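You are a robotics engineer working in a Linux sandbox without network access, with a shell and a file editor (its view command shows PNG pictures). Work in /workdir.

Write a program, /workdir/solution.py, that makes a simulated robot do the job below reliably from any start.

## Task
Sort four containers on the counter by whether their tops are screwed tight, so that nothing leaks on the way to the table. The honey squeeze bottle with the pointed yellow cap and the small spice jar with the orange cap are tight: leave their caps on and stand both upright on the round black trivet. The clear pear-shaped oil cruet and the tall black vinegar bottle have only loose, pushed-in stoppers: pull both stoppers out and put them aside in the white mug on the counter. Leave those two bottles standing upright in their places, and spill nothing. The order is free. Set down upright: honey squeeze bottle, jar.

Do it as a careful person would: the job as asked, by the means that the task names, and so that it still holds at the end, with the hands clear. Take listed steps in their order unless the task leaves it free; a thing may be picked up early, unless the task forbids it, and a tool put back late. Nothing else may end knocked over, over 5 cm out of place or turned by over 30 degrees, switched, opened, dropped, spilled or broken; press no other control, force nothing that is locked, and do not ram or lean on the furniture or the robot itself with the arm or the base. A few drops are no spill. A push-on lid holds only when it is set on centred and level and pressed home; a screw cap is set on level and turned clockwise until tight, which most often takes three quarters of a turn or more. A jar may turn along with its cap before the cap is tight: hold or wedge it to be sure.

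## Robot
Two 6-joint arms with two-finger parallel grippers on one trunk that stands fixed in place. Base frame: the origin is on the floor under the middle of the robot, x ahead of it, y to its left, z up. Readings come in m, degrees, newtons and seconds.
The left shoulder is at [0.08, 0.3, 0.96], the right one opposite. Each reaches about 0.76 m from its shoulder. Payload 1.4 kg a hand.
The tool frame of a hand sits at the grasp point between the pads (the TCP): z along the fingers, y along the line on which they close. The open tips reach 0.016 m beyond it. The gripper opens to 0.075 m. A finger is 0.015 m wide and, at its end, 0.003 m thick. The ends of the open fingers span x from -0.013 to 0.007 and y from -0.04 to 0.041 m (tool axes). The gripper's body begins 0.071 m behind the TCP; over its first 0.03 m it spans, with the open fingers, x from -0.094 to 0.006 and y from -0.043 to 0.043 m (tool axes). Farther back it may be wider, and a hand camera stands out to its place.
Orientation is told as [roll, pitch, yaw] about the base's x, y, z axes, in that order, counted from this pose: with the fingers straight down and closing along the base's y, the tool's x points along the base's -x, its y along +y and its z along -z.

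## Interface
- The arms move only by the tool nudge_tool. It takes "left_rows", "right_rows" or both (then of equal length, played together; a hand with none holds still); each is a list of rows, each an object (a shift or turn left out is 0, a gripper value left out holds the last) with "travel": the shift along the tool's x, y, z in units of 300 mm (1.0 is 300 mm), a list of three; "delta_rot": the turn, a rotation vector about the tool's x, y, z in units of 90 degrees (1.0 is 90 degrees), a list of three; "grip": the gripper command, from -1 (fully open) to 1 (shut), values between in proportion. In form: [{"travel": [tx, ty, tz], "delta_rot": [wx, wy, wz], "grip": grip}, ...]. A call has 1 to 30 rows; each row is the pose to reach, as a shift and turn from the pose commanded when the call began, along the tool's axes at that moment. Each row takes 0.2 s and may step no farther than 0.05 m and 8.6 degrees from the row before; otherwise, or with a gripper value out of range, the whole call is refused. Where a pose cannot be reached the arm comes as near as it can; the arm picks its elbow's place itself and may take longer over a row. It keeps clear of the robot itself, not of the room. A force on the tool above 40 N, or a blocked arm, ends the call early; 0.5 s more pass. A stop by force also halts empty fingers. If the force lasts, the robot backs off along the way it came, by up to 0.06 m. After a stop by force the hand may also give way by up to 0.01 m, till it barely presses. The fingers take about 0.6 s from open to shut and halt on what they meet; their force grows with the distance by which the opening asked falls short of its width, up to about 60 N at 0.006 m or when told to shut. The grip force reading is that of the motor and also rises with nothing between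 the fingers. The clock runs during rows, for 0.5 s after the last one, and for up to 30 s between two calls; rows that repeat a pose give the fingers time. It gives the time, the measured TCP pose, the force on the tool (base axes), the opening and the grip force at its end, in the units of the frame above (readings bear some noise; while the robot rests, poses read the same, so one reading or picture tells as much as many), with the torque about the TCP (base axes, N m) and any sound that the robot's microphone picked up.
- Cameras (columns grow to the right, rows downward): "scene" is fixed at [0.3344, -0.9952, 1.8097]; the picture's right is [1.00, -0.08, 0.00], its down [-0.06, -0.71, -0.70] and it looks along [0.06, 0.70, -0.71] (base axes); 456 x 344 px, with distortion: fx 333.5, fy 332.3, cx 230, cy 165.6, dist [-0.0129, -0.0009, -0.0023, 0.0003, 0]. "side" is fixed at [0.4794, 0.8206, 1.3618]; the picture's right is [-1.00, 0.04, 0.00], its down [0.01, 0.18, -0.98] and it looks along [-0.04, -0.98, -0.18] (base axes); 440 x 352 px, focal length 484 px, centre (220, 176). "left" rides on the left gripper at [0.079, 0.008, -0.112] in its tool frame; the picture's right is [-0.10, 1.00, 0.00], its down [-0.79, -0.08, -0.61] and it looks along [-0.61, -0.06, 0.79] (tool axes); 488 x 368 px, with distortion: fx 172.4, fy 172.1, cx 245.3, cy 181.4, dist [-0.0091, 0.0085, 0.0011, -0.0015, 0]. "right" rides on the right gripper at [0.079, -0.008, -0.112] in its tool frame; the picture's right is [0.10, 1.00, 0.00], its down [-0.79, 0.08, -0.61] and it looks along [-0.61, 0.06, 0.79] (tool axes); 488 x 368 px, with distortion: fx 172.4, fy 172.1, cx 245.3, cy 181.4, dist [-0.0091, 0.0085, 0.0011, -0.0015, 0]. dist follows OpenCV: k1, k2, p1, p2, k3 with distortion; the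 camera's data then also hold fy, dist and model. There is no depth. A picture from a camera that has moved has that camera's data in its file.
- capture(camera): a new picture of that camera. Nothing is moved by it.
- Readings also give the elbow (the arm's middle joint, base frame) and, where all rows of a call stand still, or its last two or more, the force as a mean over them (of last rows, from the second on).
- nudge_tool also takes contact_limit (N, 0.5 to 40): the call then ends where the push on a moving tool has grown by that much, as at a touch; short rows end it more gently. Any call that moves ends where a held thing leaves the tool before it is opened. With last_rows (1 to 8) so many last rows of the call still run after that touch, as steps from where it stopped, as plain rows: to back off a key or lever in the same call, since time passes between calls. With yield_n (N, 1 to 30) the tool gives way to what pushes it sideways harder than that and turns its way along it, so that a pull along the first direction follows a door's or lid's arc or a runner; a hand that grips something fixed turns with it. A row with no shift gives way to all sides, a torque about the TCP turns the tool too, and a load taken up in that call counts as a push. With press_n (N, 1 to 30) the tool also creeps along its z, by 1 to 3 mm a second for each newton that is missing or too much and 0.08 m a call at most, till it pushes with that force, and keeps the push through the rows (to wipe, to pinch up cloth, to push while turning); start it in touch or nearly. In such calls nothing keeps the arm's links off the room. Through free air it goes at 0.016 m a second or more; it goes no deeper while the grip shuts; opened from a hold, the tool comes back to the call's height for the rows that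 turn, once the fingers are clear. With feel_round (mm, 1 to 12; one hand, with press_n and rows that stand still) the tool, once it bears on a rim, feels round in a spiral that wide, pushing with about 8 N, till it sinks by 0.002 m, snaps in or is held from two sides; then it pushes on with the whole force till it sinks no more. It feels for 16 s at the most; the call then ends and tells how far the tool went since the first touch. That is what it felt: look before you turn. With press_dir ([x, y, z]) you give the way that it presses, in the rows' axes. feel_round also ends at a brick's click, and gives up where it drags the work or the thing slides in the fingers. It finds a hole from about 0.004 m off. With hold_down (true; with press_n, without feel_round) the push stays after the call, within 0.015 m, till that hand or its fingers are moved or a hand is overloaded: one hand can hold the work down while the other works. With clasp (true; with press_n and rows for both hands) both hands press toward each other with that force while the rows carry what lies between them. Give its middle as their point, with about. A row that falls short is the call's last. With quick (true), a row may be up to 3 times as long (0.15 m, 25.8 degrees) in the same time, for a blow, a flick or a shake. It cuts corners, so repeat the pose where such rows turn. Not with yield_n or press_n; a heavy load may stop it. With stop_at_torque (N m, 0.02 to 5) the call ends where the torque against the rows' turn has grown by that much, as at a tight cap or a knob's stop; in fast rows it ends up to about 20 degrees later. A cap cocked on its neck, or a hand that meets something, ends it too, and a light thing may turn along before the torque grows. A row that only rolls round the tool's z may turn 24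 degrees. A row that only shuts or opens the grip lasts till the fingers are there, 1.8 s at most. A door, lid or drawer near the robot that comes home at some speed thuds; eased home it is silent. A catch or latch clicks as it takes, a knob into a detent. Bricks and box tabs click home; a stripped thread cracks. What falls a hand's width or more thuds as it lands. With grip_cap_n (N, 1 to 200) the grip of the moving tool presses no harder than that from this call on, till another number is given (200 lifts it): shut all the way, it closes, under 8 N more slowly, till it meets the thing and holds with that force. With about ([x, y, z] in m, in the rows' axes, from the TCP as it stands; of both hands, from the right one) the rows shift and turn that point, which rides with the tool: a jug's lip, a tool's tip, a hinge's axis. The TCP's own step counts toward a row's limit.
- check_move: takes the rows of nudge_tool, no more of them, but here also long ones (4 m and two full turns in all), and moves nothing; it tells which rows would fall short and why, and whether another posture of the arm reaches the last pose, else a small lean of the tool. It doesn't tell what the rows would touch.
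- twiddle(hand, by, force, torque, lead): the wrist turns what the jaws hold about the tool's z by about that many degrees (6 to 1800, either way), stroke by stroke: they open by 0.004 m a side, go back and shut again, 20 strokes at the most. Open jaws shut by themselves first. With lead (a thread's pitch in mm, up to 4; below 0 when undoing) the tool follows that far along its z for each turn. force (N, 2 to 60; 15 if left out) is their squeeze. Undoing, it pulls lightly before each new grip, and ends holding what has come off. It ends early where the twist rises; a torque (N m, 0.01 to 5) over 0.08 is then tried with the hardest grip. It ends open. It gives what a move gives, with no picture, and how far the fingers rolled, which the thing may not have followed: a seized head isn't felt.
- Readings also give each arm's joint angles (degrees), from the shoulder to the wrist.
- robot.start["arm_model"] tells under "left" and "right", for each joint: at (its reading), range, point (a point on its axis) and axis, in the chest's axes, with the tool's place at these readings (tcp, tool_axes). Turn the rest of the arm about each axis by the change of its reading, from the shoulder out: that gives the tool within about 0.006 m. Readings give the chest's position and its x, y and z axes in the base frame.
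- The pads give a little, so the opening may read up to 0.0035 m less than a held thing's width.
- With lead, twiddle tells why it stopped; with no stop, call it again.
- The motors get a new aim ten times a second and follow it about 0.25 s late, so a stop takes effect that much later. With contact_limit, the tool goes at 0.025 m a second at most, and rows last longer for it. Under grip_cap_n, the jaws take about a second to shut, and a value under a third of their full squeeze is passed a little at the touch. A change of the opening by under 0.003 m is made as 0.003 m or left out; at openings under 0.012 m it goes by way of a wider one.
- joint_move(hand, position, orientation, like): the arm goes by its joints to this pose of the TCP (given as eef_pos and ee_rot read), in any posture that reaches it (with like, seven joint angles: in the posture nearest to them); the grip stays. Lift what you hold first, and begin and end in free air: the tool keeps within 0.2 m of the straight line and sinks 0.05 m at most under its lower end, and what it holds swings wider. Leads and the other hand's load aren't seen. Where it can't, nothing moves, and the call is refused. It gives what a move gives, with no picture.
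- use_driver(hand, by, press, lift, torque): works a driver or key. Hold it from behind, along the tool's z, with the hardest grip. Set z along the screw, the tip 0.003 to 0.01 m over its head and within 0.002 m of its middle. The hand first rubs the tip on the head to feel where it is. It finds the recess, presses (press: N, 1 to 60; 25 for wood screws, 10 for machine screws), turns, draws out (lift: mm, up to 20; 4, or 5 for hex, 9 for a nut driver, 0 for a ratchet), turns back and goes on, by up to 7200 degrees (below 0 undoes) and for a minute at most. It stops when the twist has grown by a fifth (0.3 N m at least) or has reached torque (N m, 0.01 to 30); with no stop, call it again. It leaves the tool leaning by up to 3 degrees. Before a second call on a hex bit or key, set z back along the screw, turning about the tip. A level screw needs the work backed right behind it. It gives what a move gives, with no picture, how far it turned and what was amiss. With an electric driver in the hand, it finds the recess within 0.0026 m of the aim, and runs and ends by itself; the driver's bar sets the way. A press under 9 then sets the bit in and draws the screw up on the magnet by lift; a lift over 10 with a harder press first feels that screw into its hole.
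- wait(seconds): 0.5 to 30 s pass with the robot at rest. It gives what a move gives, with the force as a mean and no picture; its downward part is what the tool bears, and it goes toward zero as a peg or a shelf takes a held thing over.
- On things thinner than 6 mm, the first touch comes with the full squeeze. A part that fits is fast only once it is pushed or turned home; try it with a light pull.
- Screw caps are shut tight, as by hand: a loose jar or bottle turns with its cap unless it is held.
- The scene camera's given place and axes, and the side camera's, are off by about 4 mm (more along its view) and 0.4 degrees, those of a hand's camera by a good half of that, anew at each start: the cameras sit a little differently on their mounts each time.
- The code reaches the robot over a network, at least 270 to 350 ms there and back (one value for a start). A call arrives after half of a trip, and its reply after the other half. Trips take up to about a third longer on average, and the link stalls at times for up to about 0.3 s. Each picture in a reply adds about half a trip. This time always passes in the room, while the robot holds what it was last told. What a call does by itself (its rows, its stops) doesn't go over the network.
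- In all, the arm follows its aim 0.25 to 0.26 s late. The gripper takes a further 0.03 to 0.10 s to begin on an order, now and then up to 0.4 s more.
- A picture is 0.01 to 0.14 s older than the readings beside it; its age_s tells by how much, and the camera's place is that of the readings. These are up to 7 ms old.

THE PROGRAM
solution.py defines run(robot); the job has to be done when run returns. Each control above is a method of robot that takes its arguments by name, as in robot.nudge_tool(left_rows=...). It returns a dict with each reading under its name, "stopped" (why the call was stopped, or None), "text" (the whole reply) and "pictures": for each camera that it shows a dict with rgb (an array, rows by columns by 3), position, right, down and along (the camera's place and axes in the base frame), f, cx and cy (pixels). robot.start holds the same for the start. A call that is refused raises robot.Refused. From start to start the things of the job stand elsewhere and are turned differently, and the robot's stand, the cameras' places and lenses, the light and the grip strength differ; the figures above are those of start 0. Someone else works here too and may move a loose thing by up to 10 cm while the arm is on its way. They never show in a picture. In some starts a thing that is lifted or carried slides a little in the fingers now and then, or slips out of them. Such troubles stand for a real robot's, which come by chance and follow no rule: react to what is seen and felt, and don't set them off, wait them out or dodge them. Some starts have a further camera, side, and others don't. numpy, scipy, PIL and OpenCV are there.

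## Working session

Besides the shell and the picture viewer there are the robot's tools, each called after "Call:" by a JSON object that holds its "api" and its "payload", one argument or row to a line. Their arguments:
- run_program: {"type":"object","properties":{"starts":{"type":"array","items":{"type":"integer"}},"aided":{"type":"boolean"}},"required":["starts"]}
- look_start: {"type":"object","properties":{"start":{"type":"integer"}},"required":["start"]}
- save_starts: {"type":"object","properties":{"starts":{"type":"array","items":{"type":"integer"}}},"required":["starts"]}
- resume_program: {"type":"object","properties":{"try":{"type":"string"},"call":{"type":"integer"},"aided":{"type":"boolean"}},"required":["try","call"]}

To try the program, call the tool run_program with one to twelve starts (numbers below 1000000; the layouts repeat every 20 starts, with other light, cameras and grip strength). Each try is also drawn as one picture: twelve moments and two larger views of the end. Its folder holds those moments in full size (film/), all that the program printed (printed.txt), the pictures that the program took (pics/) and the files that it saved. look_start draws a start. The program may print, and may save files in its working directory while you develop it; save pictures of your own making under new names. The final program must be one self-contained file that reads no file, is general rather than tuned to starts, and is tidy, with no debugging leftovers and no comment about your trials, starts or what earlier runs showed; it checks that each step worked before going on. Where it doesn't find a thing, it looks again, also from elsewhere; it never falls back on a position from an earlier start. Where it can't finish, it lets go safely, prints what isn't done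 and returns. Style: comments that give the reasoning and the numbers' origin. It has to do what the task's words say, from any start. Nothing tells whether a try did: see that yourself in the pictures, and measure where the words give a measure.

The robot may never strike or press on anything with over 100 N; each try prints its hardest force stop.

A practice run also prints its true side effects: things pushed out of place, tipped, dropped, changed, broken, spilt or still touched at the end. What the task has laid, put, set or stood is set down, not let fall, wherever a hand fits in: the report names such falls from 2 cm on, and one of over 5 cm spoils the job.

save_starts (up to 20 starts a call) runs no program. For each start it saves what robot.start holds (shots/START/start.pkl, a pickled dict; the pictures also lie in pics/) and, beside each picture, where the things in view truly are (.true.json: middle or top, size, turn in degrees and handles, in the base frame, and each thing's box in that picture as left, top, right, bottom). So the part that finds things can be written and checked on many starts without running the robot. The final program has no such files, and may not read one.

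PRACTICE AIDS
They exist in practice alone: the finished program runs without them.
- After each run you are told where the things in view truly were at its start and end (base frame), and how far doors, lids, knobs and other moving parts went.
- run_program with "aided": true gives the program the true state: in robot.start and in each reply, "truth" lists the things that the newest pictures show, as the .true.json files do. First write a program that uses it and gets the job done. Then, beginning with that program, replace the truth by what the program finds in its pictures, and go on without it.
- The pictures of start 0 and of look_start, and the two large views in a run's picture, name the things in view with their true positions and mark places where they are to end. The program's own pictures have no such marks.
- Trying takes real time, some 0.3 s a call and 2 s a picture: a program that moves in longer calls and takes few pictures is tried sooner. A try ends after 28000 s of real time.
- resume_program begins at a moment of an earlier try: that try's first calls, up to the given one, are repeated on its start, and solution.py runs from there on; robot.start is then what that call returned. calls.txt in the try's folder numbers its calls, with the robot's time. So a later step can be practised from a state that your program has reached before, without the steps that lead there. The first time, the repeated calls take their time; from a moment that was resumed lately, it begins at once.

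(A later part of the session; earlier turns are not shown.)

Call:
{"api": "run_program", "payload": {
  "starts": [7,8],
  "aided": true
}}

```text
start 7: the program ran to its end; ended at 335 s after 190 calls; force stops 0; side effects: none; picture: runs/015_start7/film.png
truly, at the start (base frame, m): honey bottle middle [0.587, -0.128, 0.997], turned 15.0 degrees; trivet top [0.531, -0.386, 0.948], turned 49.0 degrees; turmeric jar middle [0.665, 0.017, 0.98], turned 174.0 degrees; olive oil cruet middle [0.529, 0.259, 1.047], turned 86.0 degrees; olive oil cruet stopper middle [0.529, 0.259, 1.184], turned 86.0 degrees; white mug middle [0.474, -0.162, 0.981], turned -129.0 degrees; balsamic vinegar bottle middle [0.576, 0.086, 1.062], turned -99.0 degrees; balsamic vinegar bottle stopper middle [0.576, 0.086, 1.21], turned -99.0 degrees; trivet middle [0.531, -0.386, 0.939], turned 49.0 degrees; far right drawer middle [0.618, -0.303, 0.806], slid to 0.0 (shut 0.0, open 0.38); rear right burner knob middle [0.358, 0.624, 0.774], turned to 0.0 degrees (shut 0.0, open 180.0); right top drawer middle [0.618, 0.164, 0.806], slid to 0.0 (shut 0.0, open 0.38); honey bottle cap middle [0.587, -0.128, 1.075], turned 15.0 degrees; front right burner knob middle [0.358, 0.711, 0.774], turned to 0.0 degrees (shut 0.0, open 180.0); glass butter dish middle [0.735, -0.31, 0.936], turned -96.0 degrees; butter middle [0.735, -0.307, 0.95], turned -96.0 degrees
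truly, at the end (base frame, m): honey bottle middle [0.559, -0.392, 1.015], turned 16.0 degrees; trivet top [0.531, -0.386, 0.948], turned 49.0 degrees; turmeric jar middle [0.49, -0.379, 0.998], turned 108.0 degrees; olive oil cruet middle [0.529, 0.259, 1.047], turned 86.0 degrees; olive oil cruet stopper middle [0.462, -0.178, 0.998], turned 54.0 degrees; white mug middle [0.474, -0.162, 0.981], turned -129.0 degrees; balsamic vinegar bottle middle [0.575, 0.086, 1.062], turned -99.0 degrees; turmeric jar cap middle [0.49, -0.379, 1.042], turned 108.0 degrees; honey bottle cap middle [0.559, -0.392, 1.093], turned 16.0 degrees; trivet middle [0.531, -0.386, 0.939], turned 49.0 degrees
truly, parts that move: far right drawer slides from 0 (shut) to 380 (open) mm: 0 at the start, 0 to 0 on the way, 0 at the end; rear right burner knob turns from 0 (shut) to 180 (open) degrees: 0 at the start, 0 to 0 on the way, 0 at the end; right top drawer slides from 0 (shut) to 380 (open) mm: 0 at the start, 0 to 0 on the way, 0 at the end; front right burner knob turns from 0 (shut) to 180 (open) degrees: 0 at the start, 0 to 0 on the way, 0 at the end; microwave door button turns from 0 (shut) to 12 (open) degrees: -0 at the start, -0 to -0 on the way, -0 at the end; right browning dial turns from -125 (shut) to 125 (open) degrees: 25 at the start, 25 to 25 on the way, 25 at the end; left browning dial turns from -125 (shut) to 125 (open) degrees: 25 at the start, 25 to 25 on the way, 25 at the end; right toaster lever slides from 0 (shut) to 56 (open) mm: -0 at the start, -0 to -0 on the way, -0 at the end
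Done.

start 8: the program ran to its end; ended at 347 s after 196 calls; force stops 0; side effects: none; picture: runs/015_start8/film.png
truly, at the start (base frame, m): honey bottle middle [0.688, -0.176, 0.997], turned 37.0 degrees; trivet top [0.572, -0.368, 0.948], turned -60.0 degrees; turmeric jar middle [0.585, -0.192, 0.98], turned 64.0 degrees; olive oil cruet middle [0.654, 0.228, 1.047], turned 166.0 degrees; olive oil cruet stopper middle [0.654, 0.228, 1.184], turned 166.0 degrees; white mug middle [0.547, 0.022, 0.981], turned 4.0 degrees; balsamic vinegar bottle middle [0.647, 0.046, 1.062], turned 98.0 degrees; balsamic vinegar bottle stopper middle [0.647, 0.046, 1.21], turned 98.0 degrees; trivet middle [0.572, -0.368, 0.939], turned -60.0 degrees; rear right burner knob middle [0.408, 0.574, 0.774], turned to 0.0 degrees (shut 0.0, open 180.0); turmeric jar cap middle [0.585, -0.192, 1.024], turned 64.0 degrees; far right drawer middle [0.668, -0.354, 0.806], slid to 0.0 (shut 0.0, open 0.38); front right burner knob middle [0.408, 0.661, 0.774], turned to 0.0 degrees (shut 0.0, open 180.0); right top drawer middle [0.668, 0.114, 0.806], slid to 0.0 (shut 0.0, open 0.38); honey bottle cap middle [0.688, -0.176, 1.075], turned 37.0 degrees
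truly, at the end (base frame, m): honey bottle middle [0.602, -0.368, 1.015], turned 48.0 degrees; trivet top [0.572, -0.368, 0.948], turned -60.0 degrees; turmeric jar middle [0.529, -0.362, 0.998], turned 45.0 degrees; olive oil cruet middle [0.646, 0.225, 1.047], turned 169.0 degrees; white mug middle [0.547, 0.022, 0.981], turned 4.0 degrees; balsamic vinegar bottle middle [0.648, 0.046, 1.063], turned 98.0 degrees; turmeric jar cap middle [0.529, -0.362, 1.042], turned 45.0 degrees; honey bottle cap middle [0.602, -0.368, 1.093], turned 48.0 degrees; trivet middle [0.572, -0.368, 0.939], turned -60.0 degrees
truly, parts that move: rear right burner knob turns from 0 (shut) to 180 (open) degrees: 0 at the start, 0 to 0 on the way, 0 at the end; far right drawer slides from 0 (shut) to 380 (open) mm: 0 at the start, 0 to 0 on the way, 0 at the end; front right burner knob turns from 0 (shut) to 180 (open) degrees: 0 at the start, 0 to 0 on the way, 0 at the end; right top drawer slides from 0 (shut) to 380 (open) mm: 0 at the start, 0 to 0 on the way, 0 at the end; right browning dial turns from -125 (shut) to 125 (open) degrees: 25 at the start, 25 to 25 on the way, 25 at the end; left browning dial turns from -125 (shut) to 125 (open) degrees: 25 at the start, 25 to 25 on the way, 25 at the end; right toaster lever slides from 0 (shut) to 56 (open) mm: -0 at the start, -0 to -0 on the way, -0 at the end; left toaster lever slides from 0 (shut) to 56 (open) mm: -0 at the start, -0 to -0 on the way, -0 at the end
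Done.
```

```bash
cd /workdir; cat runs/015_start8/trace.txt | cut -c1-170
```

```text
   grip[1] l 0 None -> 0.0
   grip[2] r 0 None -> 0.0
   move[6] l 1 [0.31 0.09 1.15] [ 0. 40.] miss [ 0.2  0.3 -1.  -0.4  0.3] w0.00 o0.0
   move[8] l 1 [0.29 0.3  1.18] [ 0. 48.] miss [ 1.7  1.1 -0.4 -0.1  0. ] w0.00 o0.0
   move[9] r 1 [ 0.31 -0.09  1.15] [ 0. 40.] miss [-0.1  0.1  0.2 -0.1  0.2] w0.00 o0.0
   move[11] r 1 [ 0.29 -0.3   1.18] [ 0. 48.] miss [ 0.9 -0.6 -0.4  0.1  0. ] w0.00 o0.0
survey mug [-1,4,0] jar [2,3,0] hon [1,4,0] vin [0,4,0] tri [-3,2,0] cru [0,3,0] edge 0.457 handle 190.0 184.0
[13] uncork vinegar bottle
[13] take vinegar bottle r h140 y61 p0 m23
   grip[14] r 0.075 None -> 0.075
   move[15] r 1 [ 0.611 -0.015  1.07 ] [61.  0.] miss [-0.5 -1.7  2.6 -0.1 -0.2] w0.00 o75.0
   look[18]  mug [-1,3,0] jar [1,3,0] hon [1,3,0] vin [-1,3,0] cru [-2,2,0]
   locate vinegar bottle [-0.6 -0.6  0.7]
   move[20] r 2 [0.648 0.053 1.071] [61.  0.] miss [ 0.4 -0.6  3.6  0.1 -0.4] w0.00 o75.0
   settle[21] [0.  0.2 0.1 0.  0.3]
   look[24]  mug [-1,3,0] jar [1,3,0] hon [1,4,0] vin [0,4,0] cru [-1,2,0]
   locate vinegar bottle [ 1.1  1.  -0.4]
   settle[25] [-0.7 -0.1  1.8 -0.3 -0.2]
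   grip[26] r 0 45 -> 0.049
[26] pull vinegar bottle right l h257 y-31 p8 m25
   grip[27] l 0.06 None -> 0.0605
   move[28] l 1 [0.582 0.088 1.187] [-31.   8.] miss [-0.4  1.8 -0.   0.2  0.1] w0.00 o60.5
   look[31]  mug [-2,3,0] jar [1,2,0] hon [0,3,0] vin [-1,3,0] cru [-2,1,0]
   locate vinegar bottle [-1.5 -1.7  0.2]
   move[33] l 2 [0.649 0.045 1.187] [-31.   8.] miss [ 0.3  2.8  1.7  0.1 -0.5] w0.00 o60.5
   settle[34] [-0.5 -1.1  1.3 -0.1  0.1]
   look[37]  mug [-2,3,0] jar [1,3,0] hon [1,4,0] vin [-1,4,0] cru [-2,1,0]
   locate vinegar bottle [-2.  -1.4  1.2]
   settle[37] [ 0.4 -1.4  0.2  0.   0.2]
   grip[38] l 0 60 -> 0.026
  !! 42 ['heard: pop']
[43] let_go right 
   grip[44] r 0.069 None -> 0.069
   move[45] r 1 [ 0.612 -0.014  1.07 ] [61.  0.] miss [ 0.9  0.9 -6.6 -0.1  0.6] w0.00 o69.0
   look[48]  mug [-1,3,0] jar [1,3,0] hon [1,4,0] vin [1,4,0] cru [-1,2,0]
   move[49] r 1 [ 0.29 -0.3   1.18] [ 0. 48.] miss [ 1.2 -0.4 -1.7  0.2  0.1] w0.00 o69.0
   look[53]  mug [-1,3,0] jar [1,3,0] hon [1,3,0] vin [0,4,0] cru [-1,2,0]
[53] stow vinegar bottle's stopper
[53] release left  
   move[54] l 1 [0.56  0.028 1.082] [-29.  25.] miss [-1.2  2.4 -4.1 -0.1  0.6] w0.00 o26.0
   look[57]  mug [-1,3,0] jar [1,2,0] hon [1,3,0] vin [0,3,0] cru [-1,3,0]
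   locate mug [ 1.5 -0.9  0.4]
   move[58] l 1 [0.561 0.027 1.042] [-29.  25.] miss [0.8 1.4 1.1 0.1 0.3] w0.00 o26.0
   settle[58] [0.8 1.4 1.1 0.1 0.3]
  !! 59 ['heard: thud']
   grip[59] l 0.036 None -> 0.036
   move[60] l 1 [0.56  0.028 1.082] [-29.  25.] miss [ 2.2  1.1 -3.9  0.2  0.4] w0.00 o36.0
   move[61] l 1 [0.29 0.3  1.18] [ 0. 48.] miss [-0.8  0.   0.4  0.1 -0.3] w0.00 o36.0
   look[65]  mug [-1,3,0] jar [1,2,0] hon [1,3,0] vin [0,3,0] tri [-4,2,0] cru [0,3,0]
[65] uncork oil cruet
[65] take oil cruet l h115 y-7 p0 m25
   grip[66] l 0.075 None -> 0.075
   move[67] l 1 [0.58  0.239 1.045] [-7.  0.] miss [-0.7  0.3 -0.2 -0.  -0.1] w0.00 o75.0
   look[70]  mug [-1,3,0] jar [1,2,0] hon [1,3,0] vin [-1,3,0] cru [0,3,0]
   locate oil cruet [ 3.2  0.4 -0.6]
   move[72] l 2 [0.664 0.231 1.044] [-7.  0.] miss [-0.5  0.3  1.9  0.  -0.4] w0.00 o75.0
   settle[72] [-0.5  0.3  1.9  0.  -0.4]
   look[75]  mug [-1,3,0] jar [1,2,0] hon [1,3,0] vin [-1,3,0] cru [1,4,0]
   locate oil cruet [0.6 2.2 0.4]
   settle[79] [ 0.6  0.2 -1.6 -0.3  0.4]
   grip[80] l 0 45 -> 0.0445
[80] carry left l h115 y-42 p0 m24
   move[81] l 1 [0.661 0.233 1.061] [-7.  0.] miss [ 2.7  0.  -9.6  0.   0.9] w4.40 o43.5
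   move[82] l 1 [0.661 0.233 1.061] [-7.  0.] miss [ 1.7  0.1 -3.1  0.   0.2] w4.92 o43.5
   move[83] l 1 [0.566 0.121 1.061] [-42.   0.] miss [ 2.3  0.8 -1.3  0.3 -0.3] w4.92 o43.5
   look[86]  mug [-1,3,0] jar [1,2,0] hon [1,3,0] vin [-1,3,0] cru [0,-1,3] TILT3
   move[87] l 1 [0.566 0.121 1.045] [-42.   0.] miss [ 1.1  1.   9.3  0.4 -1.6] w4.92 o43.5
[87] stand_down left
   move[88] l 1 [0.568 0.122 1.054] [-41.   0.] miss [-0.7 -0.1 -9.9 -0.1  1.3] w-1.00 o43.5
   move[89] l 1 [0.568 0.122 1.044] [-41.   0.] miss [-1.9 -0.3 -1.8  0.   0.4] w-1.00 o43.5
[90] pull oil cruet left r h228 y63 p0 m24
   grip[91] r 0.06 None -> 0.06
   move[92] r 1 [0.528 0.058 1.158] [63.  0.] miss [-0.8 -2.   2.   0.1  0. ] w0.00 o60.0
   look[95]  mug [-1,3,0] jar [1,2,0] hon [1,3,0] vin [-1,3,0] cru [1,-2,1] TILT3
   locate oil cruet [ 1.1  4.6 -0.9]
   move[97] r 2 [0.565 0.135 1.157] [63.  0.] miss [-0.8 -1.9  3.6  0.  -0.1] w0.00 o60.0
   settle[98] [-0.5  0.6 -1.2  0.1  0.2]
   look[101]  mug [-1,3,0] jar [1,2,0] hon [1,3,0] vin [-1,3,0] cru [1,-2,1] TILT3
   locate oil cruet [ 0.8  3.9 -0.5]
   settle[101] [-0.6  1.2 -1.9  0.1  0.2]
   grip[102] r 0 60 -> 0.0243
  !! 103 ['heard: pop']
[104] release right  
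   move[106] r 2 [0.56  0.025 1.082] [33. 25.] miss [ 0.2 -1.9  2.2 -0.2  0. ] w0.00 o24.3
   look[109]  mug [0,3,0] jar [1,2,0] hon [1,3,0] vin [-1,3,0] cru [0,-1,1] TILT3
   locate mug [3.5 2.3 1. ]
   move[110] r 1 [0.564 0.027 1.043] [33. 25.] miss [-0.2 -1.1  2.5  0.1 -0.1] w0.00 o24.3
   settle[111] [ 0.9  0.1 -1.5 -0.  -0.1]
   grip[112] r 0.036 None -> 0.0364
   move[113] r 1 [0.56  0.025 1.082] [33. 25.] miss [ 1.2 -1.1 -5.5 -0.1  0.7] w0.00 o36.4
   move[114] r 1 [ 0.29 -0.3   1.18] [ 0. 48.] miss [-0.4  0.5  1.8  0.2 -0.3] w0.00 o36.4
[114] carry left l h115 y-7 p0 m25
   move[115] l 1 [0.566 0.122 1.061] [-41.   0.] miss [ 2.4  0.7 -8.1  0.4  0.8] w4.40 o43.5
   move[116] l 1 [0.566 0.122 1.061] [-41.   0.] miss [ 1.4  0.6  0.3  0.1 -0.4] w4.94 o43.5
   move[117] l 1 [0.661 0.233 1.061] [-7.  0.] miss [-0.6  0.2 11.1  0.  -1.6] w4.94 o43.5
   look[120]  mug [0,3,0] jar [2,2,0] hon [1,3,0] vin [0,3,0] cru [3,4,3] TILT3
   move[121] l 1 [0.661 0.233 1.045] [-7.  0.] miss [-0.7  0.3 11.7 -0.1 -1.4] w4.94 o43.5
[121] stand_down left
   move[122] l 1 [0.661 0.234 1.057] [-7.  0.] miss [ -0.8  -0.7 -12.7   0.    2.3] w-1.00 o43.5
   move[123] l 1 [0.661 0.234 1.044] [-7.  0.] miss [-2.8  0.1 -1.  -0.1  0.3] w-1.00 o43.3
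[124] let_go left 
   grip[125] l 0.075 None -> 0.075
   move[126] l 1 [0.582 0.243 1.045] [-7.  0.] miss [ 0.3  0.1 -4.   0.1  0.7] w0.00 o75.0
   look[129]  mug [-1,3,0] jar [1,2,0] hon [1,3,0] vin [0,3,0] cru [0,5,0]
   move[130] l 1 [0.29 0.3  1.18] [ 0. 48.] miss [ 0.8  0.3 -0.3 -0.1  0.1] w0.00 o75.0
   look[134]  mug [-1,3,0] jar [1,2,0] hon [1,3,0] vin [-1,4,0] tri [-3,3,0] cru [0,4,0]
[134] deliver honey bottle
[134] take honey bottle r h126 y-19 p15 m14
   grip[135] r 0.075 None -> 0.075
   move[136] r 1 [ 0.618 -0.149  1.096] [-19.  15.] miss [-0.2  0.1  2.5 -0.1 -0.4] w0.00 o75.0
   look[139]  mug [0,3,0] jar [2,2,0] hon [1,3,0] vin [0,4,0] tri [-3,2,0] cru [1,4,0]
   locate honey bottle [-1.1  0.1  0.1]
   move[141] r 2 [ 0.694 -0.175  1.056] [-19.  15.] miss [-0.8  0.5  2.2 -0.3 -0.1] w0.00 o75.0
   settle[141] [-0.8  0.5  2.2 -0.3 -0.1]
   look[144]  mug [-1,3,0] jar [1,1,0] hon [0,2,0] vin [0,3,0] tri [-4,2,0] cru [1,3,0]
   locate honey bottle [-1.  -1.9  0.3]
   settle[145] [ 1.7 -0.8 -1.4  0.1  0.1]
   grip[146] r 0 15 -> 0.0253
[146] carry right r h126 y-7 p15 m17
   move[147] r 1 [ 0.693 -0.178  1.097] [-19.  15.] miss [-0.4 -0.1  1.1  0.2 -0. ] w1.30 o25.3
   move[148] r 1 [ 0.609 -0.371  1.097] [-7. 15.] miss [ 0.9  0.3 -5.4 -0.5  0.4] w1.30 o25.3
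   look[151]  mug [0,2,0] jar [1,1,0] hon [1,0,-2] TILT1 vin [0,3,0] tri [-2,3,0] cru [0,3,0]
   move[152] r 1 [ 0.609 -0.371  1.074] [-7. 15.] miss [-0.   1.  -1.2 -0.2 -0.1] w1.30 o25.3
[152] stand_down right
   move[153] r 1 [ 0.609 -0.369  1.073] [-8. 15.] miss [-0.5  0.4 -2.5  0.1  0.4] w-1.00 o25.3
[154] let_go right 
   grip[155] r 0.069 None -> 0.069
   move[156] r 1 [ 0.53  -0.36   1.074] [-7. 15.] miss [ 0.1  0.1 -1.3 -0.2  0.2] w0.00 o69.0
   look[159]  mug [-1,2,0] jar [1,1,0] hon [0,1,0] vin [0,3,0] tri [-3,2,0] cru [1,3,0]
   move[160] r 1 [ 0.29 -0.3   1.18] [ 0. 48.] miss [ 1.2 -1.1 -1.4 -0.5  0.2] w0.00 o69.0
   look[164]  mug [-1,3,0] jar [1,2,0] hon [0,1,0] vin [0,3,0] tri [-3,2,0] cru [1,4,0]
[164] deliver spice jar
[164] take spice jar r h58 y12 p46 m25
   grip[165] r 0.075 None -> 0.075
   move[166] r 1 [ 0.514 -0.205  0.988] [12. 46.] miss [ 0.6 -0.1  0.5 -0.4 -0.2] w0.00 o75.0
   look[169]  mug [-1,3,0] jar [1,2,0] hon [1,2,0] vin [0,4,0] tri [-3,3,0] cru [1,4,0]
   locate spice jar [2.3 1.  0.6]
   move[171] r 2 [ 0.594 -0.188  0.989] [12. 46.] miss [-0.4 -1.1  2.4 -0.1 -0.1] w0.00 o75.0
   settle[172] [ 0.5 -1.1  0.1 -0.1  0.2]
   look[175]  mug [-1,3,0] jar [1,2,0] hon [1,2,0] vin [0,3,0] tri [-3,3,0] cru [1,4,0]
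   locate spice jar [ 2.4  2.1 -0.3]
   settle[176] [-0.1 -1.6  1.  -0.   0.2]
   grip[177] r 0 25 -> 0.041
[177] carry right r h58 y-7 p46 m20
   move[178] r 1 [ 0.595 -0.186  1.029] [12. 46.] miss [-0.4 -0.3 -0.6 -0.1  0.3] w1.00 o41.0
   move[179] r 1 [ 0.528 -0.331  1.029] [-2. 46.] miss [ 0.4  1.1 -4.8  0.1  0.7] w1.00 o41.0
   move[180] r 1 [ 0.541 -0.362  1.029] [-7. 46.] miss [-3.4  0.3 -1.1 -0.3  0.5] w1.00 o41.0
   look[183]  mug [-1,3,0] jar [4,0,0] TILT1 hon [1,2,0] vin [0,4,0] tri [-2,4,0] cru [1,4,0]
   move[184] r 1 [ 0.541 -0.362  1.006] [-7. 46.] miss [-0.5  1.   1.  -0.1  0.1] w1.00 o41.0
[184] stand_down right
   move[185] r 1 [ 0.54  -0.361  1.007] [-7. 46.] miss [-1.   0.6 -2.5  0.1  0.4] w-1.00 o40.8
[186] let_go right 
   grip[187] r 0.063 None -> 0.0627
   move[188] r 1 [ 0.461 -0.352  1.006] [-7. 46.] miss [ 0.9 -0.  -0.8 -0.1  0.4] w0.00 o62.7
   look[191]  mug [-1,4,0] jar [-1,1,0] hon [1,2,0] vin [0,4,0] tri [-3,4,0] cru [1,4,0]
   move[192] r 1 [ 0.29 -0.3   1.18] [ 0. 48.] miss [ 0.2 -1.8 -1.8 -0.3  0.2] w0.00 o62.7
   look[196]  mug [-1,4,0] jar [0,2,0] hon [1,3,0] vin [-1,4,0] tri [-3,4,0] cru [1,4,0]
PRINT Done.
calls 197 real 448 cpu 48
```

Call:
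{"api": "run_program", "payload": {
  "starts": [9,10,11,12,13,14,15,16,17,19],
  "aided": true
}}

```text
start 9: the program ran to its end; ended at 467 s after 212 calls; force stops 0; side effects: none; picture: runs/016_start9/film.png
truly, at the start (base frame, m): honey bottle middle [0.696, 0.013, 0.997], turned -124.0 degrees; trivet top [0.536, -0.215, 0.948], turned -78.0 degrees; turmeric jar middle [0.716, 0.085, 0.98], turned -176.0 degrees; olive oil cruet middle [0.631, 0.342, 1.047], turned 44.0 degrees; olive oil cruet stopper middle [0.631, 0.342, 1.184], turned 44.0 degrees; white mug middle [0.547, 0.089, 0.981], turned 25.0 degrees; balsamic vinegar bottle middle [0.627, 0.224, 1.062], turned 24.0 degrees; balsamic vinegar bottle stopper middle [0.627, 0.224, 1.21], turned 24.0 degrees; trivet middle [0.536, -0.215, 0.939], turned -78.0 degrees; right top drawer middle [0.668, 0.314, 0.806], slid to 0.0 (shut 0.0, open 0.38); far right drawer middle [0.668, -0.153, 0.806], slid to 0.0 (shut 0.0, open 0.38)
truly, at the end (base frame, m): honey bottle middle [0.563, -0.205, 1.015], turned -146.0 degrees; trivet top [0.536, -0.215, 0.948], turned -78.0 degrees; turmeric jar middle [0.497, -0.218, 0.998], turned 152.0 degrees; olive oil cruet middle [0.629, 0.34, 1.047], turned 43.0 degrees; white mug middle [0.547, 0.089, 0.981], turned 25.0 degrees; balsamic vinegar bottle middle [0.624, 0.219, 1.062], turned 22.0 degrees; turmeric jar cap middle [0.497, -0.218, 1.042], turned 152.0 degrees; honey bottle cap middle [0.563, -0.205, 1.093], turned -146.0 degrees; trivet middle [0.536, -0.215, 0.939], turned -78.0 degrees
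truly, parts that move: right top drawer slides from 0 (shut) to 380 (open) mm: 0 at the start, 0 to 0 on the way, 0 at the end; far right drawer slides from 0 (shut) to 380 (open) mm: 0 at the start, 0 to 0 on the way, 0 at the end; left browning dial turns from -125 (shut) to 125 (open) degrees: 25 at the start, 25 to 25 on the way, 25 at the end; right browning dial turns from -125 (shut) to 125 (open) degrees: 25 at the start, 25 to 25 on the way, 25 at the end; left toaster lever slides from 0 (shut) to 56 (open) mm: -0 at the start, -0 to -0 on the way, -0 at the end; right toaster lever slides from 0 (shut) to 56 (open) mm: -0 at the start, -0 to -0 on the way, -0 at the end; left toaster cancel button slides from 0 (shut) to 2 (open) mm: -0 at the start, -0 to -0 on the way, -0 at the end; right toaster cancel button slides from 0 (shut) to 2 (open) mm: -0 at the start, -0 to -0 on the way, -0 at the end
Done.

start 10: the program ran to its end; ended at 367 s after 175 calls; force stops 0; side effects: none; picture: runs/016_start10/film.png
truly, at the start (base frame, m): honey bottle middle [0.591, -0.337, 0.997], turned 156.0 degrees; trivet top [0.506, -0.492, 0.948], turned -4.0 degrees; turmeric jar middle [0.666, -0.295, 0.98], turned -58.0 degrees; olive oil cruet middle [0.504, 0.117, 1.047], turned 5.0 degrees; olive oil cruet stopper middle [0.504, 0.117, 1.184], turned 5.0 degrees; white mug middle [0.481, -0.268, 0.981], turned -11.0 degrees; balsamic vinegar bottle middle [0.572, -0.093, 1.062], turned -110.0 degrees; balsamic vinegar bottle stopper middle [0.572, -0.093, 1.21], turned -110.0 degrees; rear right burner knob middle [0.358, 0.424, 0.774], turned to 0.0 degrees (shut 0.0, open 180.0); trivet middle [0.506, -0.492, 0.939], turned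 -4.0 degrees; front right burner knob middle [0.358, 0.511, 0.774], turned to 0.0 degrees (shut 0.0, open 180.0); honey bottle cap middle [0.591, -0.337, 1.075], turned 156.0 degrees; far right drawer middle [0.618, -0.503, 0.806], slid to 0.0 (shut 0.0, open 0.38); turmeric jar cap middle [0.666, -0.295, 1.024], turned -58.0 degrees; right top drawer middle [0.618, -0.036, 0.806], slid to 0.0 (shut 0.0, open 0.38); right burner grate middle [0.7, 0.401, 0.917], turned -90.0 degrees
truly, at the end (base frame, m): honey bottle middle [0.536, -0.505, 1.015], turned 77.0 degrees; trivet top [0.506, -0.492, 0.948], turned -4.0 degrees; turmeric jar middle [0.47, -0.477, 0.998], turned -119.0 degrees; olive oil cruet middle [0.504, 0.117, 1.047], turned 3.0 degrees; white mug middle [0.481, -0.268, 0.981], turned -11.0 degrees; balsamic vinegar bottle middle [0.571, -0.092, 1.063], turned -108.0 degrees; turmeric jar cap middle [0.47, -0.477, 1.042], turned -119.0 degrees; honey bottle cap middle [0.536, -0.505, 1.093], turned 77.0 degrees; trivet middle [0.506, -0.492, 0.939], turned -4.0 degrees; microwave door button middle [0.667, -0.291, 1.389], turned to -0.0 degrees (shut 0.0, open 12.0)
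truly, parts that move: rear right burner knob turns from 0 (shut) to 180 (open) degrees: 0 at the start, 0 to 0 on the way, 0 at the end; front right burner knob turns from 0 (shut) to 180 (open) degrees: 0 at the start, 0 to 0 on the way, 0 at the end; far right drawer slides from 0 (shut) to 380 (open) mm: 0 at the start, 0 to 0 on the way, 0 at the end; right top drawer slides from 0 (shut) to 380 (open) mm: 0 at the start, 0 to 0 on the way, 0 at the end; microwave door button turns from 0 (shut) to 12 (open) degrees: -0 at the start, -0 to -0 on the way, -0 at the end; left browning dial turns from -125 (shut) to 125 (open) degrees: 25 at the start, 25 to 25 on the way, 25 at the end; right browning dial turns from -125 (shut) to 125 (open) degrees: 25 at the start, 25 to 25 on the way, 25 at the end; left toaster lever slides from 0 (shut) to 56 (open) mm: -0 at the start, -0 to -0 on the way, -0 at the end
Done.

start 11: the program ran to its end; ended at 519 s after 234 calls; force stops 0; side effects: none; picture: runs/016_start11/film.png
truly, at the start (base frame, m): honey bottle middle [0.762, -0.136, 0.997], turned 15.0 degrees; trivet top [0.651, -0.329, 0.948], turned -77.0 degrees; turmeric jar middle [0.749, -0.043, 0.98], turned -154.0 degrees; olive oil cruet middle [0.623, 0.355, 1.047], turned -41.0 degrees; olive oil cruet stopper middle [0.623, 0.355, 1.184], turned -41.0 degrees; white mug middle [0.567, -0.105, 0.981], turned -139.0 degrees; balsamic vinegar bottle middle [0.666, 0.063, 1.062], turned -74.0 degrees; balsamic vinegar bottle stopper middle [0.666, 0.063, 1.21], turned -74.0 degrees; trivet middle [0.651, -0.329, 0.939], turned -77.0 degrees; far right drawer middle [0.718, -0.303, 0.806], slid to 0.0 (shut 0.0, open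 0.38); rear right burner knob middle [0.458, 0.624, 0.774], turned to 0.0 degrees (shut 0.0, open 180.0); right top drawer middle [0.718, 0.164, 0.806], slid to 0.0 (shut 0.0, open 0.38); glass butter dish middle [0.835, -0.31, 0.936], turned -96.0 degrees; honey bottle cap middle [0.762, -0.136, 1.075], turned 15.0 degrees; butter middle [0.835, -0.307, 0.95], turned -96.0 degrees; butter dish cover middle [0.835, -0.31, 0.961], turned -96.0 degrees
truly, at the end (base frame, m): honey bottle middle [0.682, -0.329, 1.015], turned -8.0 degrees; trivet top [0.651, -0.329, 0.948], turned -77.0 degrees; turmeric jar middle [0.606, -0.323, 0.998], turned 176.0 degrees; olive oil cruet middle [0.619, 0.353, 1.047], turned -41.0 degrees; white mug middle [0.567, -0.105, 0.981], turned -139.0 degrees; balsamic vinegar bottle middle [0.668, 0.064, 1.062], turned -75.0 degrees; turmeric jar cap middle [0.606, -0.323, 1.042], turned 176.0 degrees; honey bottle cap middle [0.682, -0.329, 1.093], turned -8.0 degrees; trivet middle [0.651, -0.329, 0.939], turned -77.0 degrees
truly, parts that move: far right drawer slides from 0 (shut) to 380 (open) mm: 0 at the start, 0 to 0 on the way, 0 at the end; rear right burner knob turns from 0 (shut) to 180 (open) degrees: 0 at the start, 0 to 0 on the way, 0 at the end; right top drawer slides from 0 (shut) to 380 (open) mm: 0 at the start, 0 to 0 on the way, 0 at the end; left browning dial turns from -125 (shut) to 125 (open) degrees: 25 at the start, 25 to 25 on the way, 25 at the end; right browning dial turns from -125 (shut) to 125 (open) degrees: 25 at the start, 25 to 25 on the way, 25 at the end; left toaster lever slides from 0 (shut) to 56 (open) mm: -0 at the start, -0 to -0 on the way, -0 at the end; right toaster lever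 slides from 0 (shut) to 56 (open) mm: -0 at the start, -0 to -0 on the way, -0 at the end; left toaster cancel button slides from 0 (shut) to 2 (open) mm: -0 at the start, -0 to -0 on the way, -0 at the end
Done.

start 12: the program did not end by itself; ended at 255 s after 138 calls; force stops 0; side effects: none; picture: runs/016_start12/film.png
truly, at the start (base frame, m): honey bottle middle [0.609, -0.261, 0.997], turned 113.0 degrees; trivet top [0.525, -0.464, 0.948], turned 84.0 degrees; turmeric jar middle [0.594, -0.185, 0.98], turned 20.0 degrees; olive oil cruet middle [0.625, 0.249, 1.047], turned 142.0 degrees; olive oil cruet stopper middle [0.625, 0.249, 1.184], turned 142.0 degrees; white mug middle [0.488, -0.219, 0.981], turned 59.0 degrees; balsamic vinegar bottle middle [0.573, 0.056, 1.062], turned -99.0 degrees; balsamic vinegar bottle stopper middle [0.573, 0.056, 1.21], turned -99.0 degrees; trivet middle [0.525, -0.464, 0.939], turned 84.0 degrees; rear right burner knob middle [0.358, 0.524, 0.774], turned to 0.0 degrees (shut 0.0, open 180.0); far right drawer middle [0.618, -0.403, 0.806], slid to 0.0 (shut 0.0, open 0.38); turmeric jar cap middle [0.594, -0.185, 1.024], turned 20.0 degrees; honey bottle cap middle [0.609, -0.261, 1.075], turned 113.0 degrees; right top drawer middle [0.618, 0.064, 0.806], slid to 0.0 (shut 0.0, open 0.38); glass butter dish middle [0.735, -0.41, 0.936], turned -96.0 degrees; butter middle [0.735, -0.407, 0.95], turned -96.0 degrees
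truly, at the end (base frame, m): honey bottle middle [0.556, -0.47, 1.015], turned 30.0 degrees; trivet top [0.525, -0.464, 0.948], turned 83.0 degrees; turmeric jar middle [0.594, -0.185, 0.98], turned 20.0 degrees; olive oil cruet middle [0.627, 0.249, 1.047], turned 141.0 degrees; olive oil cruet stopper middle [0.627, 0.249, 1.184], turned 141.0 degrees; white mug middle [0.488, -0.219, 0.981], turned 59.0 degrees; balsamic vinegar bottle middle [0.573, 0.056, 1.063], turned -99.0 degrees; turmeric jar cap middle [0.594, -0.185, 1.024], turned 20.0 degrees; right browning dial middle [0.753, -0.103, 0.993], turned to 25.0 degrees (shut -125.0, open 125.0); right toaster cancel button middle [0.76, -0.103, 1.042], slid to -0.0 (shut 0.0, open 0.002); steel spoon rest middle [0.775, -0.225, 0.939], turned -102.0 degrees; right toaster lever middle [0.844, -0.076, 1.027], slid to -0.0 (shut 0.0, open 0.056); butter dish cover middle [0.735, -0.41, 0.961], turned -96.0 degrees; butter middle [0.735, -0.407, 0.95], turned -96.0 degrees; left browning dial middle [0.753, 0.037, 0.993], turned to 25.0 degrees (shut -125.0, open 125.0); left toaster cancel button middle [0.76, 0.037, 1.042], slid to -0.0 (shut 0.0, open 0.002)
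truly, parts that move: rear right burner knob turns from 0 (shut) to 180 (open) degrees: 0 at the start, 0 to 0 on the way, 0 at the end; far right drawer slides from 0 (shut) to 380 (open) mm: 0 at the start, 0 to 0 on the way, 0 at the end; right top drawer slides from 0 (shut) to 380 (open) mm: 0 at the start, 0 to 0 on the way, 0 at the end; microwave door button turns from 0 (shut) to 12 (open) degrees: -0 at the start, -0 to -0 on the way, -0 at the end; left browning dial turns from -125 (shut) to 125 (open) degrees: 25 at the start, 25 to 25 on the way, 25 at the end; right browning dial turns from -125 (shut) to 125 (open) degrees: 25 at the start, 25 to 25 on the way, 25 at the end; left toaster lever slides from 0 (shut) to 56 (open) mm: -0 at the start, -0 to -0 on the way, -0 at the end; right toaster lever slides from 0 (shut) to 56 (open) mm: -0 at the start, -0 to -0 on the way, -0 at the end
Trouble with the oil cruet: stopped in row 5 (left hand): the held thing left the tool; the commanded pose is now the measured one.

start 13: the simulator could not run this start; take another

start 14: the program ran to its end; ended at 420 s after 196 calls; force stops 0; side effects: none; picture: runs/016_start14/film.png
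truly, at the start (base frame, m): honey bottle middle [0.623, -0.296, 0.997], turned -25.0 degrees; trivet top [0.483, -0.284, 0.948], turned -3.0 degrees; turmeric jar middle [0.628, 0.003, 0.98], turned 158.0 degrees; olive oil cruet middle [0.581, 0.357, 1.047], turned -54.0 degrees; olive oil cruet stopper middle [0.581, 0.357, 1.184], turned -54.0 degrees; white mug middle [0.477, -0.008, 0.981], turned 41.0 degrees; balsamic vinegar bottle middle [0.539, 0.114, 1.062], turned -62.0 degrees; balsamic vinegar bottle stopper middle [0.539, 0.114, 1.21], turned -62.0 degrees; trivet middle [0.483, -0.284, 0.939], turned -3.0 degrees; far right drawer middle [0.618, -0.303, 0.806], slid to 0.0 (shut 0.0, open 0.38); rear right burner knob middle [0.358, 0.624, 0.774], turned to 0.0 degrees (shut 0.0, open 180.0); right top drawer middle [0.618, 0.164, 0.806], slid to 0.0 (shut 0.0, open 0.38); honey bottle cap middle [0.623, -0.296, 1.075], turned -25.0 degrees; turmeric jar cap middle [0.628, 0.003, 1.024], turned 158.0 degrees; glass butter dish middle [0.735, -0.31, 0.936], turned -96.0 degrees; butter middle [0.735, -0.307, 0.95], turned -96.0 degrees
truly, at the end (base frame, m): honey bottle middle [0.511, -0.282, 1.015], turned -23.0 degrees; trivet top [0.483, -0.284, 0.948], turned -3.0 degrees; turmeric jar middle [0.435, -0.289, 0.998], turned 110.0 degrees; olive oil cruet middle [0.579, 0.356, 1.047], turned -55.0 degrees; white mug middle [0.477, -0.008, 0.981], turned 41.0 degrees; balsamic vinegar bottle middle [0.538, 0.114, 1.062], turned -60.0 degrees; turmeric jar cap middle [0.435, -0.289, 1.042], turned 110.0 degrees; honey bottle cap middle [0.511, -0.282, 1.093], turned -23.0 degrees; trivet middle [0.483, -0.284, 0.939], turned -3.0 degrees
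truly, parts that move: far right drawer slides from 0 (shut) to 380 (open) mm: 0 at the start, 0 to 0 on the way, 0 at the end; rear right burner knob turns from 0 (shut) to 180 (open) degrees: 0 at the start, 0 to 0 on the way, 0 at the end; right top drawer slides from 0 (shut) to 380 (open) mm: 0 at the start, 0 to 0 on the way, 0 at the end; microwave door button turns from 0 (shut) to 12 (open) degrees: -0 at the start, -0 to -0 on the way, -0 at the end; left browning dial turns from -125 (shut) to 125 (open) degrees: 25 at the start, 25 to 25 on the way, 25 at the end; right browning dial turns from -125 (shut) to 125 (open) degrees: 25 at the start, 25 to 25 on the way, 25 at the end; left toaster lever slides from 0 (shut) to 56 (open) mm: -0 at the start, -0 to -0 on the way, -0 at the end; right toaster lever slides from 0 (shut) to 56 (open) mm: -0 at the start, -0 to -0 on the way, -0 at the end
Done.

start 15: the program ran to its end; ended at 495 s after 258 calls; force stops 0; side effects: vinegar/cap was dropped, not set down; picture: runs/016_start15/film.png
truly, at the start (base frame, m): honey bottle middle [0.602, -0.14, 0.997], turned 31.0 degrees; trivet top [0.586, -0.403, 0.948], turned -74.0 degrees; turmeric jar middle [0.69, -0.12, 0.98], turned -164.0 degrees; olive oil cruet middle [0.62, 0.138, 1.047], turned 110.0 degrees; olive oil cruet stopper middle [0.62, 0.138, 1.184], turned 110.0 degrees; white mug middle [0.51, -0.015, 0.981], turned 134.0 degrees; balsamic vinegar bottle middle [0.641, 0.023, 1.062], turned 84.0 degrees; balsamic vinegar bottle stopper middle [0.641, 0.023, 1.21], turned 84.0 degrees; trivet middle [0.586, -0.403, 0.939], turned -74.0 degrees; rear right burner knob middle [0.408, 0.574, 0.774], turned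 to 0.0 degrees (shut 0.0, open 180.0); far right drawer middle [0.668, -0.354, 0.806], slid to 0.0 (shut 0.0, open 0.38); honey bottle cap middle [0.602, -0.14, 1.075], turned 31.0 degrees; front right burner knob middle [0.408, 0.661, 0.774], turned to 0.0 degrees (shut 0.0, open 180.0); right top drawer middle [0.668, 0.114, 0.806], slid to 0.0 (shut 0.0, open 0.38); turmeric jar cap middle [0.69, -0.12, 1.024], turned -164.0 degrees
truly, at the end (base frame, m): honey bottle middle [0.602, -0.14, 0.997], turned 31.0 degrees; trivet top [0.586, -0.403, 0.948], turned -74.0 degrees; turmeric jar middle [0.69, -0.12, 0.98], turned -164.0 degrees; olive oil cruet middle [0.62, 0.138, 1.047], turned 110.0 degrees; olive oil cruet stopper middle [0.62, 0.138, 1.184], turned 110.0 degrees; white mug middle [0.51, -0.015, 0.981], turned 134.0 degrees; balsamic vinegar bottle middle [0.641, 0.023, 1.062], turned 84.0 degrees; microwave door button middle [0.717, -0.141, 1.389], turned to -0.0 degrees (shut 0.0, open 12.0); microwave stop button middle [0.709, -0.129, 1.437], slid to -0.0 (shut 0.0, open 0.002); microwave door middle [0.723, 0.09, 1.487], turned to 0.2 degrees (shut 0.0, open 92.0); microwave start button middle [0.709, -0.169, 1.437], slid to -0.0 (shut 0.0, open 0.002); microwave time dial middle [0.702, -0.149, 1.499], turned to 0.0 degrees (shut 0.0, open 330.0); honey bottle cap middle [0.602, -0.14, 1.075], turned 31.0 degrees; microwave turntable middle [0.898, 0.089, 1.385], turned to -0.0 degrees (shut 0.0, open 90.0); turmeric jar cap middle [0.69, -0.12, 1.024], turned -164.0 degrees; microwave middle [0.893, 0.042, 1.481], turned -90.0 degrees
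truly, parts that move: rear right burner knob turns from 0 (shut) to 180 (open) degrees: 0 at the start, 0 to 0 on the way, 0 at the end; far right drawer slides from 0 (shut) to 380 (open) mm: 0 at the start, 0 to 0 on the way, 0 at the end; front right burner knob turns from 0 (shut) to 180 (open) degrees: 0 at the start, 0 to 0 on the way, 0 at the end; right top drawer slides from 0 (shut) to 380 (open) mm: 0 at the start, 0 to 0 on the way, 0 at the end; left browning dial turns from -125 (shut) to 125 (open) degrees: 25 at the start, 25 to 25 on the way, 25 at the end; right browning dial turns from -125 (shut) to 125 (open) degrees: 25 at the start, 25 to 25 on the way, 25 at the end; left toaster lever slides from 0 (shut) to 56 (open) mm: -0 at the start, -0 to -0 on the way, -0 at the end; right toaster lever slides from 0 (shut) to 56 (open) mm: -0 at the start, -0 to -0 on the way, -0 at the end
Trouble with the vinegar bottle's stopper: the right hand has no free way to the mug.
Trouble with the oil cruet: the right hand has no free way.
Trouble with the honey bottle: the right hand has no free way.
Trouble with the spice jar: no hand can bring the spice jar to where it is to go.
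Trouble with the vinegar bottle's stopper: the right hand has no free way to the mug.
Trouble with the oil cruet: the right hand has no free way.
Trouble with the honey bottle: the right hand has no free way.
Trouble with the spice jar: no hand can bring the spice jar to where it is to go.
Trouble with the vinegar bottle's stopper: the right hand has no free way to the mug.
Trouble with the oil cruet: the right hand has no free way.
Trouble with the honey bottle: the right hand has no free way.
Trouble with the spice jar: no hand can bring the spice jar to where it is to go.
Trouble with the vinegar bottle's stopper: the right hand has no free way to the mug.
Trouble with the oil cruet: the right hand has no free way.
Trouble with the honey bottle: the right hand has no free way.
Trouble with the spice jar: no hand can bring the spice jar to where it is to go.
Trouble with the vinegar bottle's stopper: the right hand has no free way to the mug.
Trouble with the oil cruet: the right hand has no free way.
Trouble with the honey bottle: the right hand has no free way.
Trouble with the spice jar: no hand can bring the spice jar to where it is to go.
Not done: the vinegar bottle's stopper is not in the mug; the oil cruet still has its stopper; the honey bottle is not on the trivet; the spice jar is not on the trivet.

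start 16: the program ran to its end; ended at 487 s after 219 calls; force stops 0; side effects: none; picture: runs/016_start16/film.png
truly, at the start (base frame, m): honey bottle middle [0.646, -0.168, 0.997], turned -74.0 degrees; trivet top [0.561, -0.4, 0.948], turned -164.0 degrees; turmeric jar middle [0.598, -0.057, 0.98], turned -179.0 degrees; olive oil cruet middle [0.591, 0.313, 1.047], turned 61.0 degrees; olive oil cruet stopper middle [0.591, 0.313, 1.184], turned 61.0 degrees; white mug middle [0.53, -0.168, 0.981], turned -64.0 degrees; balsamic vinegar bottle middle [0.522, 0.072, 1.062], turned 54.0 degrees; balsamic vinegar bottle stopper middle [0.522, 0.072, 1.21], turned 54.0 degrees; trivet middle [0.561, -0.4, 0.939], turned -164.0 degrees; rear right burner knob middle [0.408, 0.574, 0.774], turned to 0.0 degrees (shut 0.0, open 180.0); far right drawer middle [0.668, -0.354, 0.806], slid to 0.0 (shut 0.0, open 0.38); front right burner knob middle [0.408, 0.661, 0.774], turned to 0.0 degrees (shut 0.0, open 180.0); turmeric jar cap middle [0.598, -0.057, 1.024], turned -179.0 degrees; honey bottle cap middle [0.646, -0.168, 1.075], turned -74.0 degrees; right top drawer middle [0.668, 0.114, 0.806], slid to 0.0 (shut 0.0, open 0.38)
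truly, at the end (base frame, m): honey bottle middle [0.524, -0.397, 1.015], turned -128.0 degrees; trivet top [0.561, -0.4, 0.948], turned -165.0 degrees; turmeric jar middle [0.591, -0.409, 0.998], turned 163.0 degrees; olive oil cruet middle [0.588, 0.309, 1.047], turned 70.0 degrees; white mug middle [0.53, -0.168, 0.981], turned -64.0 degrees; balsamic vinegar bottle middle [0.522, 0.072, 1.062], turned 54.0 degrees; honey bottle cap middle [0.524, -0.397, 1.093], turned -128.0 degrees; turmeric jar cap middle [0.591, -0.409, 1.042], turned 163.0 degrees; trivet middle [0.561, -0.4, 0.939], turned -165.0 degrees
truly, parts that move: rear right burner knob turns from 0 (shut) to 180 (open) degrees: 0 at the start, 0 to 0 on the way, 0 at the end; far right drawer slides from 0 (shut) to 380 (open) mm: 0 at the start, 0 to 0 on the way, 0 at the end; front right burner knob turns from 0 (shut) to 180 (open) degrees: 0 at the start, 0 to 0 on the way, 0 at the end; right top drawer slides from 0 (shut) to 380 (open) mm: 0 at the start, 0 to 0 on the way, 0 at the end; left browning dial turns from -125 (shut) to 125 (open) degrees: 25 at the start, 25 to 25 on the way, 25 at the end; right browning dial turns from -125 (shut) to 125 (open) degrees: 25 at the start, 25 to 25 on the way, 25 at the end; left toaster lever slides from 0 (shut) to 56 (open) mm: -0 at the start, -0 to -0 on the way, -0 at the end; right toaster lever slides from 0 (shut) to 56 (open) mm: -0 at the start, -0 to -0 on the way, -0 at the end
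Trouble with the honey bottle: stopped in row 5 (right hand): the held thing left the tool; the commanded pose is now the measured one.
Done.

start 17: the simulator could not run this start; take another

start 19: the program ran to its end; ended at 361 s after 186 calls; force stops 0; side effects: oil cruet/cap was dropped, not set down; picture: runs/016_start19/film.png
truly, at the start (base frame, m): honey bottle middle [0.65, -0.271, 0.997], turned 164.0 degrees; trivet top [0.557, -0.515, 0.948], turned -89.0 degrees; turmeric jar middle [0.575, -0.177, 0.98], turned -133.0 degrees; olive oil cruet middle [0.625, 0.2, 1.047], turned -136.0 degrees; olive oil cruet stopper middle [0.625, 0.2, 1.184], turned -136.0 degrees; white mug middle [0.453, -0.144, 0.981], turned 91.0 degrees; balsamic vinegar bottle middle [0.603, -0.025, 1.062], turned -44.0 degrees; balsamic vinegar bottle stopper middle [0.603, -0.025, 1.21], turned -44.0 degrees; rear right burner knob middle [0.358, 0.474, 0.774], turned to 0.0 degrees (shut 0.0, open 180.0); turmeric jar cap middle [0.575, -0.177, 1.024], turned -133.0 degrees; front right burner knob middle [0.358, 0.561, 0.774], turned to 0.0 degrees (shut 0.0, open 180.0); trivet middle [0.557, -0.515, 0.939], turned -89.0 degrees; far right drawer middle [0.618, -0.453, 0.806], slid to 0.0 (shut 0.0, open 0.38); honey bottle cap middle [0.65, -0.271, 1.075], turned 164.0 degrees; right top drawer middle [0.618, 0.014, 0.806], slid to 0.0 (shut 0.0, open 0.38)
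truly, at the end (base frame, m): honey bottle middle [0.65, -0.271, 0.997], turned 164.0 degrees; trivet top [0.557, -0.515, 0.948], turned -89.0 degrees; turmeric jar middle [0.575, -0.177, 0.98], turned -133.0 degrees; olive oil cruet middle [0.625, 0.202, 1.047], turned -136.0 degrees; olive oil cruet stopper middle [0.569, 0.186, 0.938], turned 132.0 degrees; white mug middle [0.453, -0.144, 0.981], turned 91.0 degrees; balsamic vinegar bottle middle [0.603, -0.025, 1.062], turned -44.0 degrees; microwave door middle [0.673, -0.01, 1.487], turned to 0.2 degrees (shut 0.0, open 92.0); pink salt jar lid middle [0.84, 0.151, 1.018], turned -90.0 degrees; microwave turntable middle [0.848, -0.011, 1.385], turned to -0.0 degrees (shut 0.0, open 90.0); left browning dial middle [0.753, -0.013, 0.993], turned to 25.0 degrees (shut -125.0, open 125.0); pink salt jar middle [0.84, 0.151, 0.975], turned -90.0 degrees; turmeric jar cap middle [0.575, -0.177, 1.024], turned -133.0 degrees; left toaster lever middle [0.844, -0.041, 1.027], slid to -0.0 (shut 0.0, open 0.056); microwave door button middle [0.667, -0.241, 1.389], turned to -0.0 degrees (shut 0.0, open 12.0); microwave stop button middle [0.659, -0.229, 1.437], slid to -0.0 (shut 0.0, open 0.002)
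truly, parts that move: rear right burner knob turns from 0 (shut) to 180 (open) degrees: 0 at the start, 0 to 0 on the way, 0 at the end; front right burner knob turns from 0 (shut) to 180 (open) degrees: 0 at the start, 0 to 0 on the way, 0 at the end; far right drawer slides from 0 (shut) to 380 (open) mm: 0 at the start, 0 to 0 on the way, 0 at the end; right top drawer slides from 0 (shut) to 380 (open) mm: 0 at the start, 0 to 0 on the way, 0 at the end; microwave door button turns from 0 (shut) to 12 (open) degrees: -0 at the start, -0 to -0 on the way, -0 at the end; left browning dial turns from -125 (shut) to 125 (open) degrees: 25 at the start, 25 to 25 on the way, 25 at the end; right browning dial turns from -125 (shut) to 125 (open) degrees: 25 at the start, 25 to 25 on the way, 25 at the end; left toaster lever slides from 0 (shut) to 56 (open) mm: -0 at the start, -0 to -0 on the way, -0 at the end
Trouble with the oil cruet's stopper: the right hand has no free way to the mug.
Trouble with the honey bottle: the right hand has no free way.
Trouble with the spice jar: the right hand has no free way.
Trouble with the oil cruet's stopper: the right hand has no free way to the mug.
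Trouble with the honey bottle: the right hand has no free way.
Trouble with the spice jar: the right hand has no free way.
Trouble with the oil cruet's stopper: the right hand has no free way to the mug.
Trouble with the honey bottle: the right hand has no free way.
Trouble with the spice jar: the right hand has no free way.
Trouble with the oil cruet's stopper: the right hand has no free way to the mug.
Trouble with the honey bottle: the right hand has no free way.
Trouble with the spice jar: the right hand has no free way.
Trouble with the oil cruet's stopper: the right hand has no free way to the mug.
Trouble with the honey bottle: the right hand has no free way.
Trouble with the spice jar: the right hand has no free way.
Not done: the oil cruet's stopper is not in the mug; the honey bottle is not on the trivet; the spice jar is not on the trivet.
```

```bash
cd /workdir; free -g; nproc; ls runs/016_start12 runs/016_start13 runs/016_start17; tail -5 runs/016_start12/calls.txt; cat runs/016_start12/printed.txt; tail -3 runs/016_start13/calls.txt; cat runs/016_start13/printed.txt; df -h /workdir | tail -1; du -sh runs; cat /sys/fs/cgroup/memory.max /sys/fs/cgroup/memory.events 2>/dev/null
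```

```text
               total        used        free      shared  buff/cache   available
Mem:               3           0           3           0           0           3
Swap:              0           0           0
2
runs/016_start12:
calls.txt
film
film.png
pics
printed.txt
solution.py

runs/016_start13:
pics
printed.txt
solution.py

runs/016_start17:
pics
printed.txt
solution.py
134 247.3 s capture
135 249.9 s nudge_tool
136 253.2 s nudge_tool
137 254.4 s nudge_tool
138 254.8 s capture
Trouble with the oil cruet: stopped in row 5 (left hand): the held thing left the tool; the commanded pose is now the measured one.
/dev/vda        252G  3.2G   78G   4% /
1.7G	runstail: cannot open 'runs/016_start13/calls.txt' for reading: No such file or directory
```

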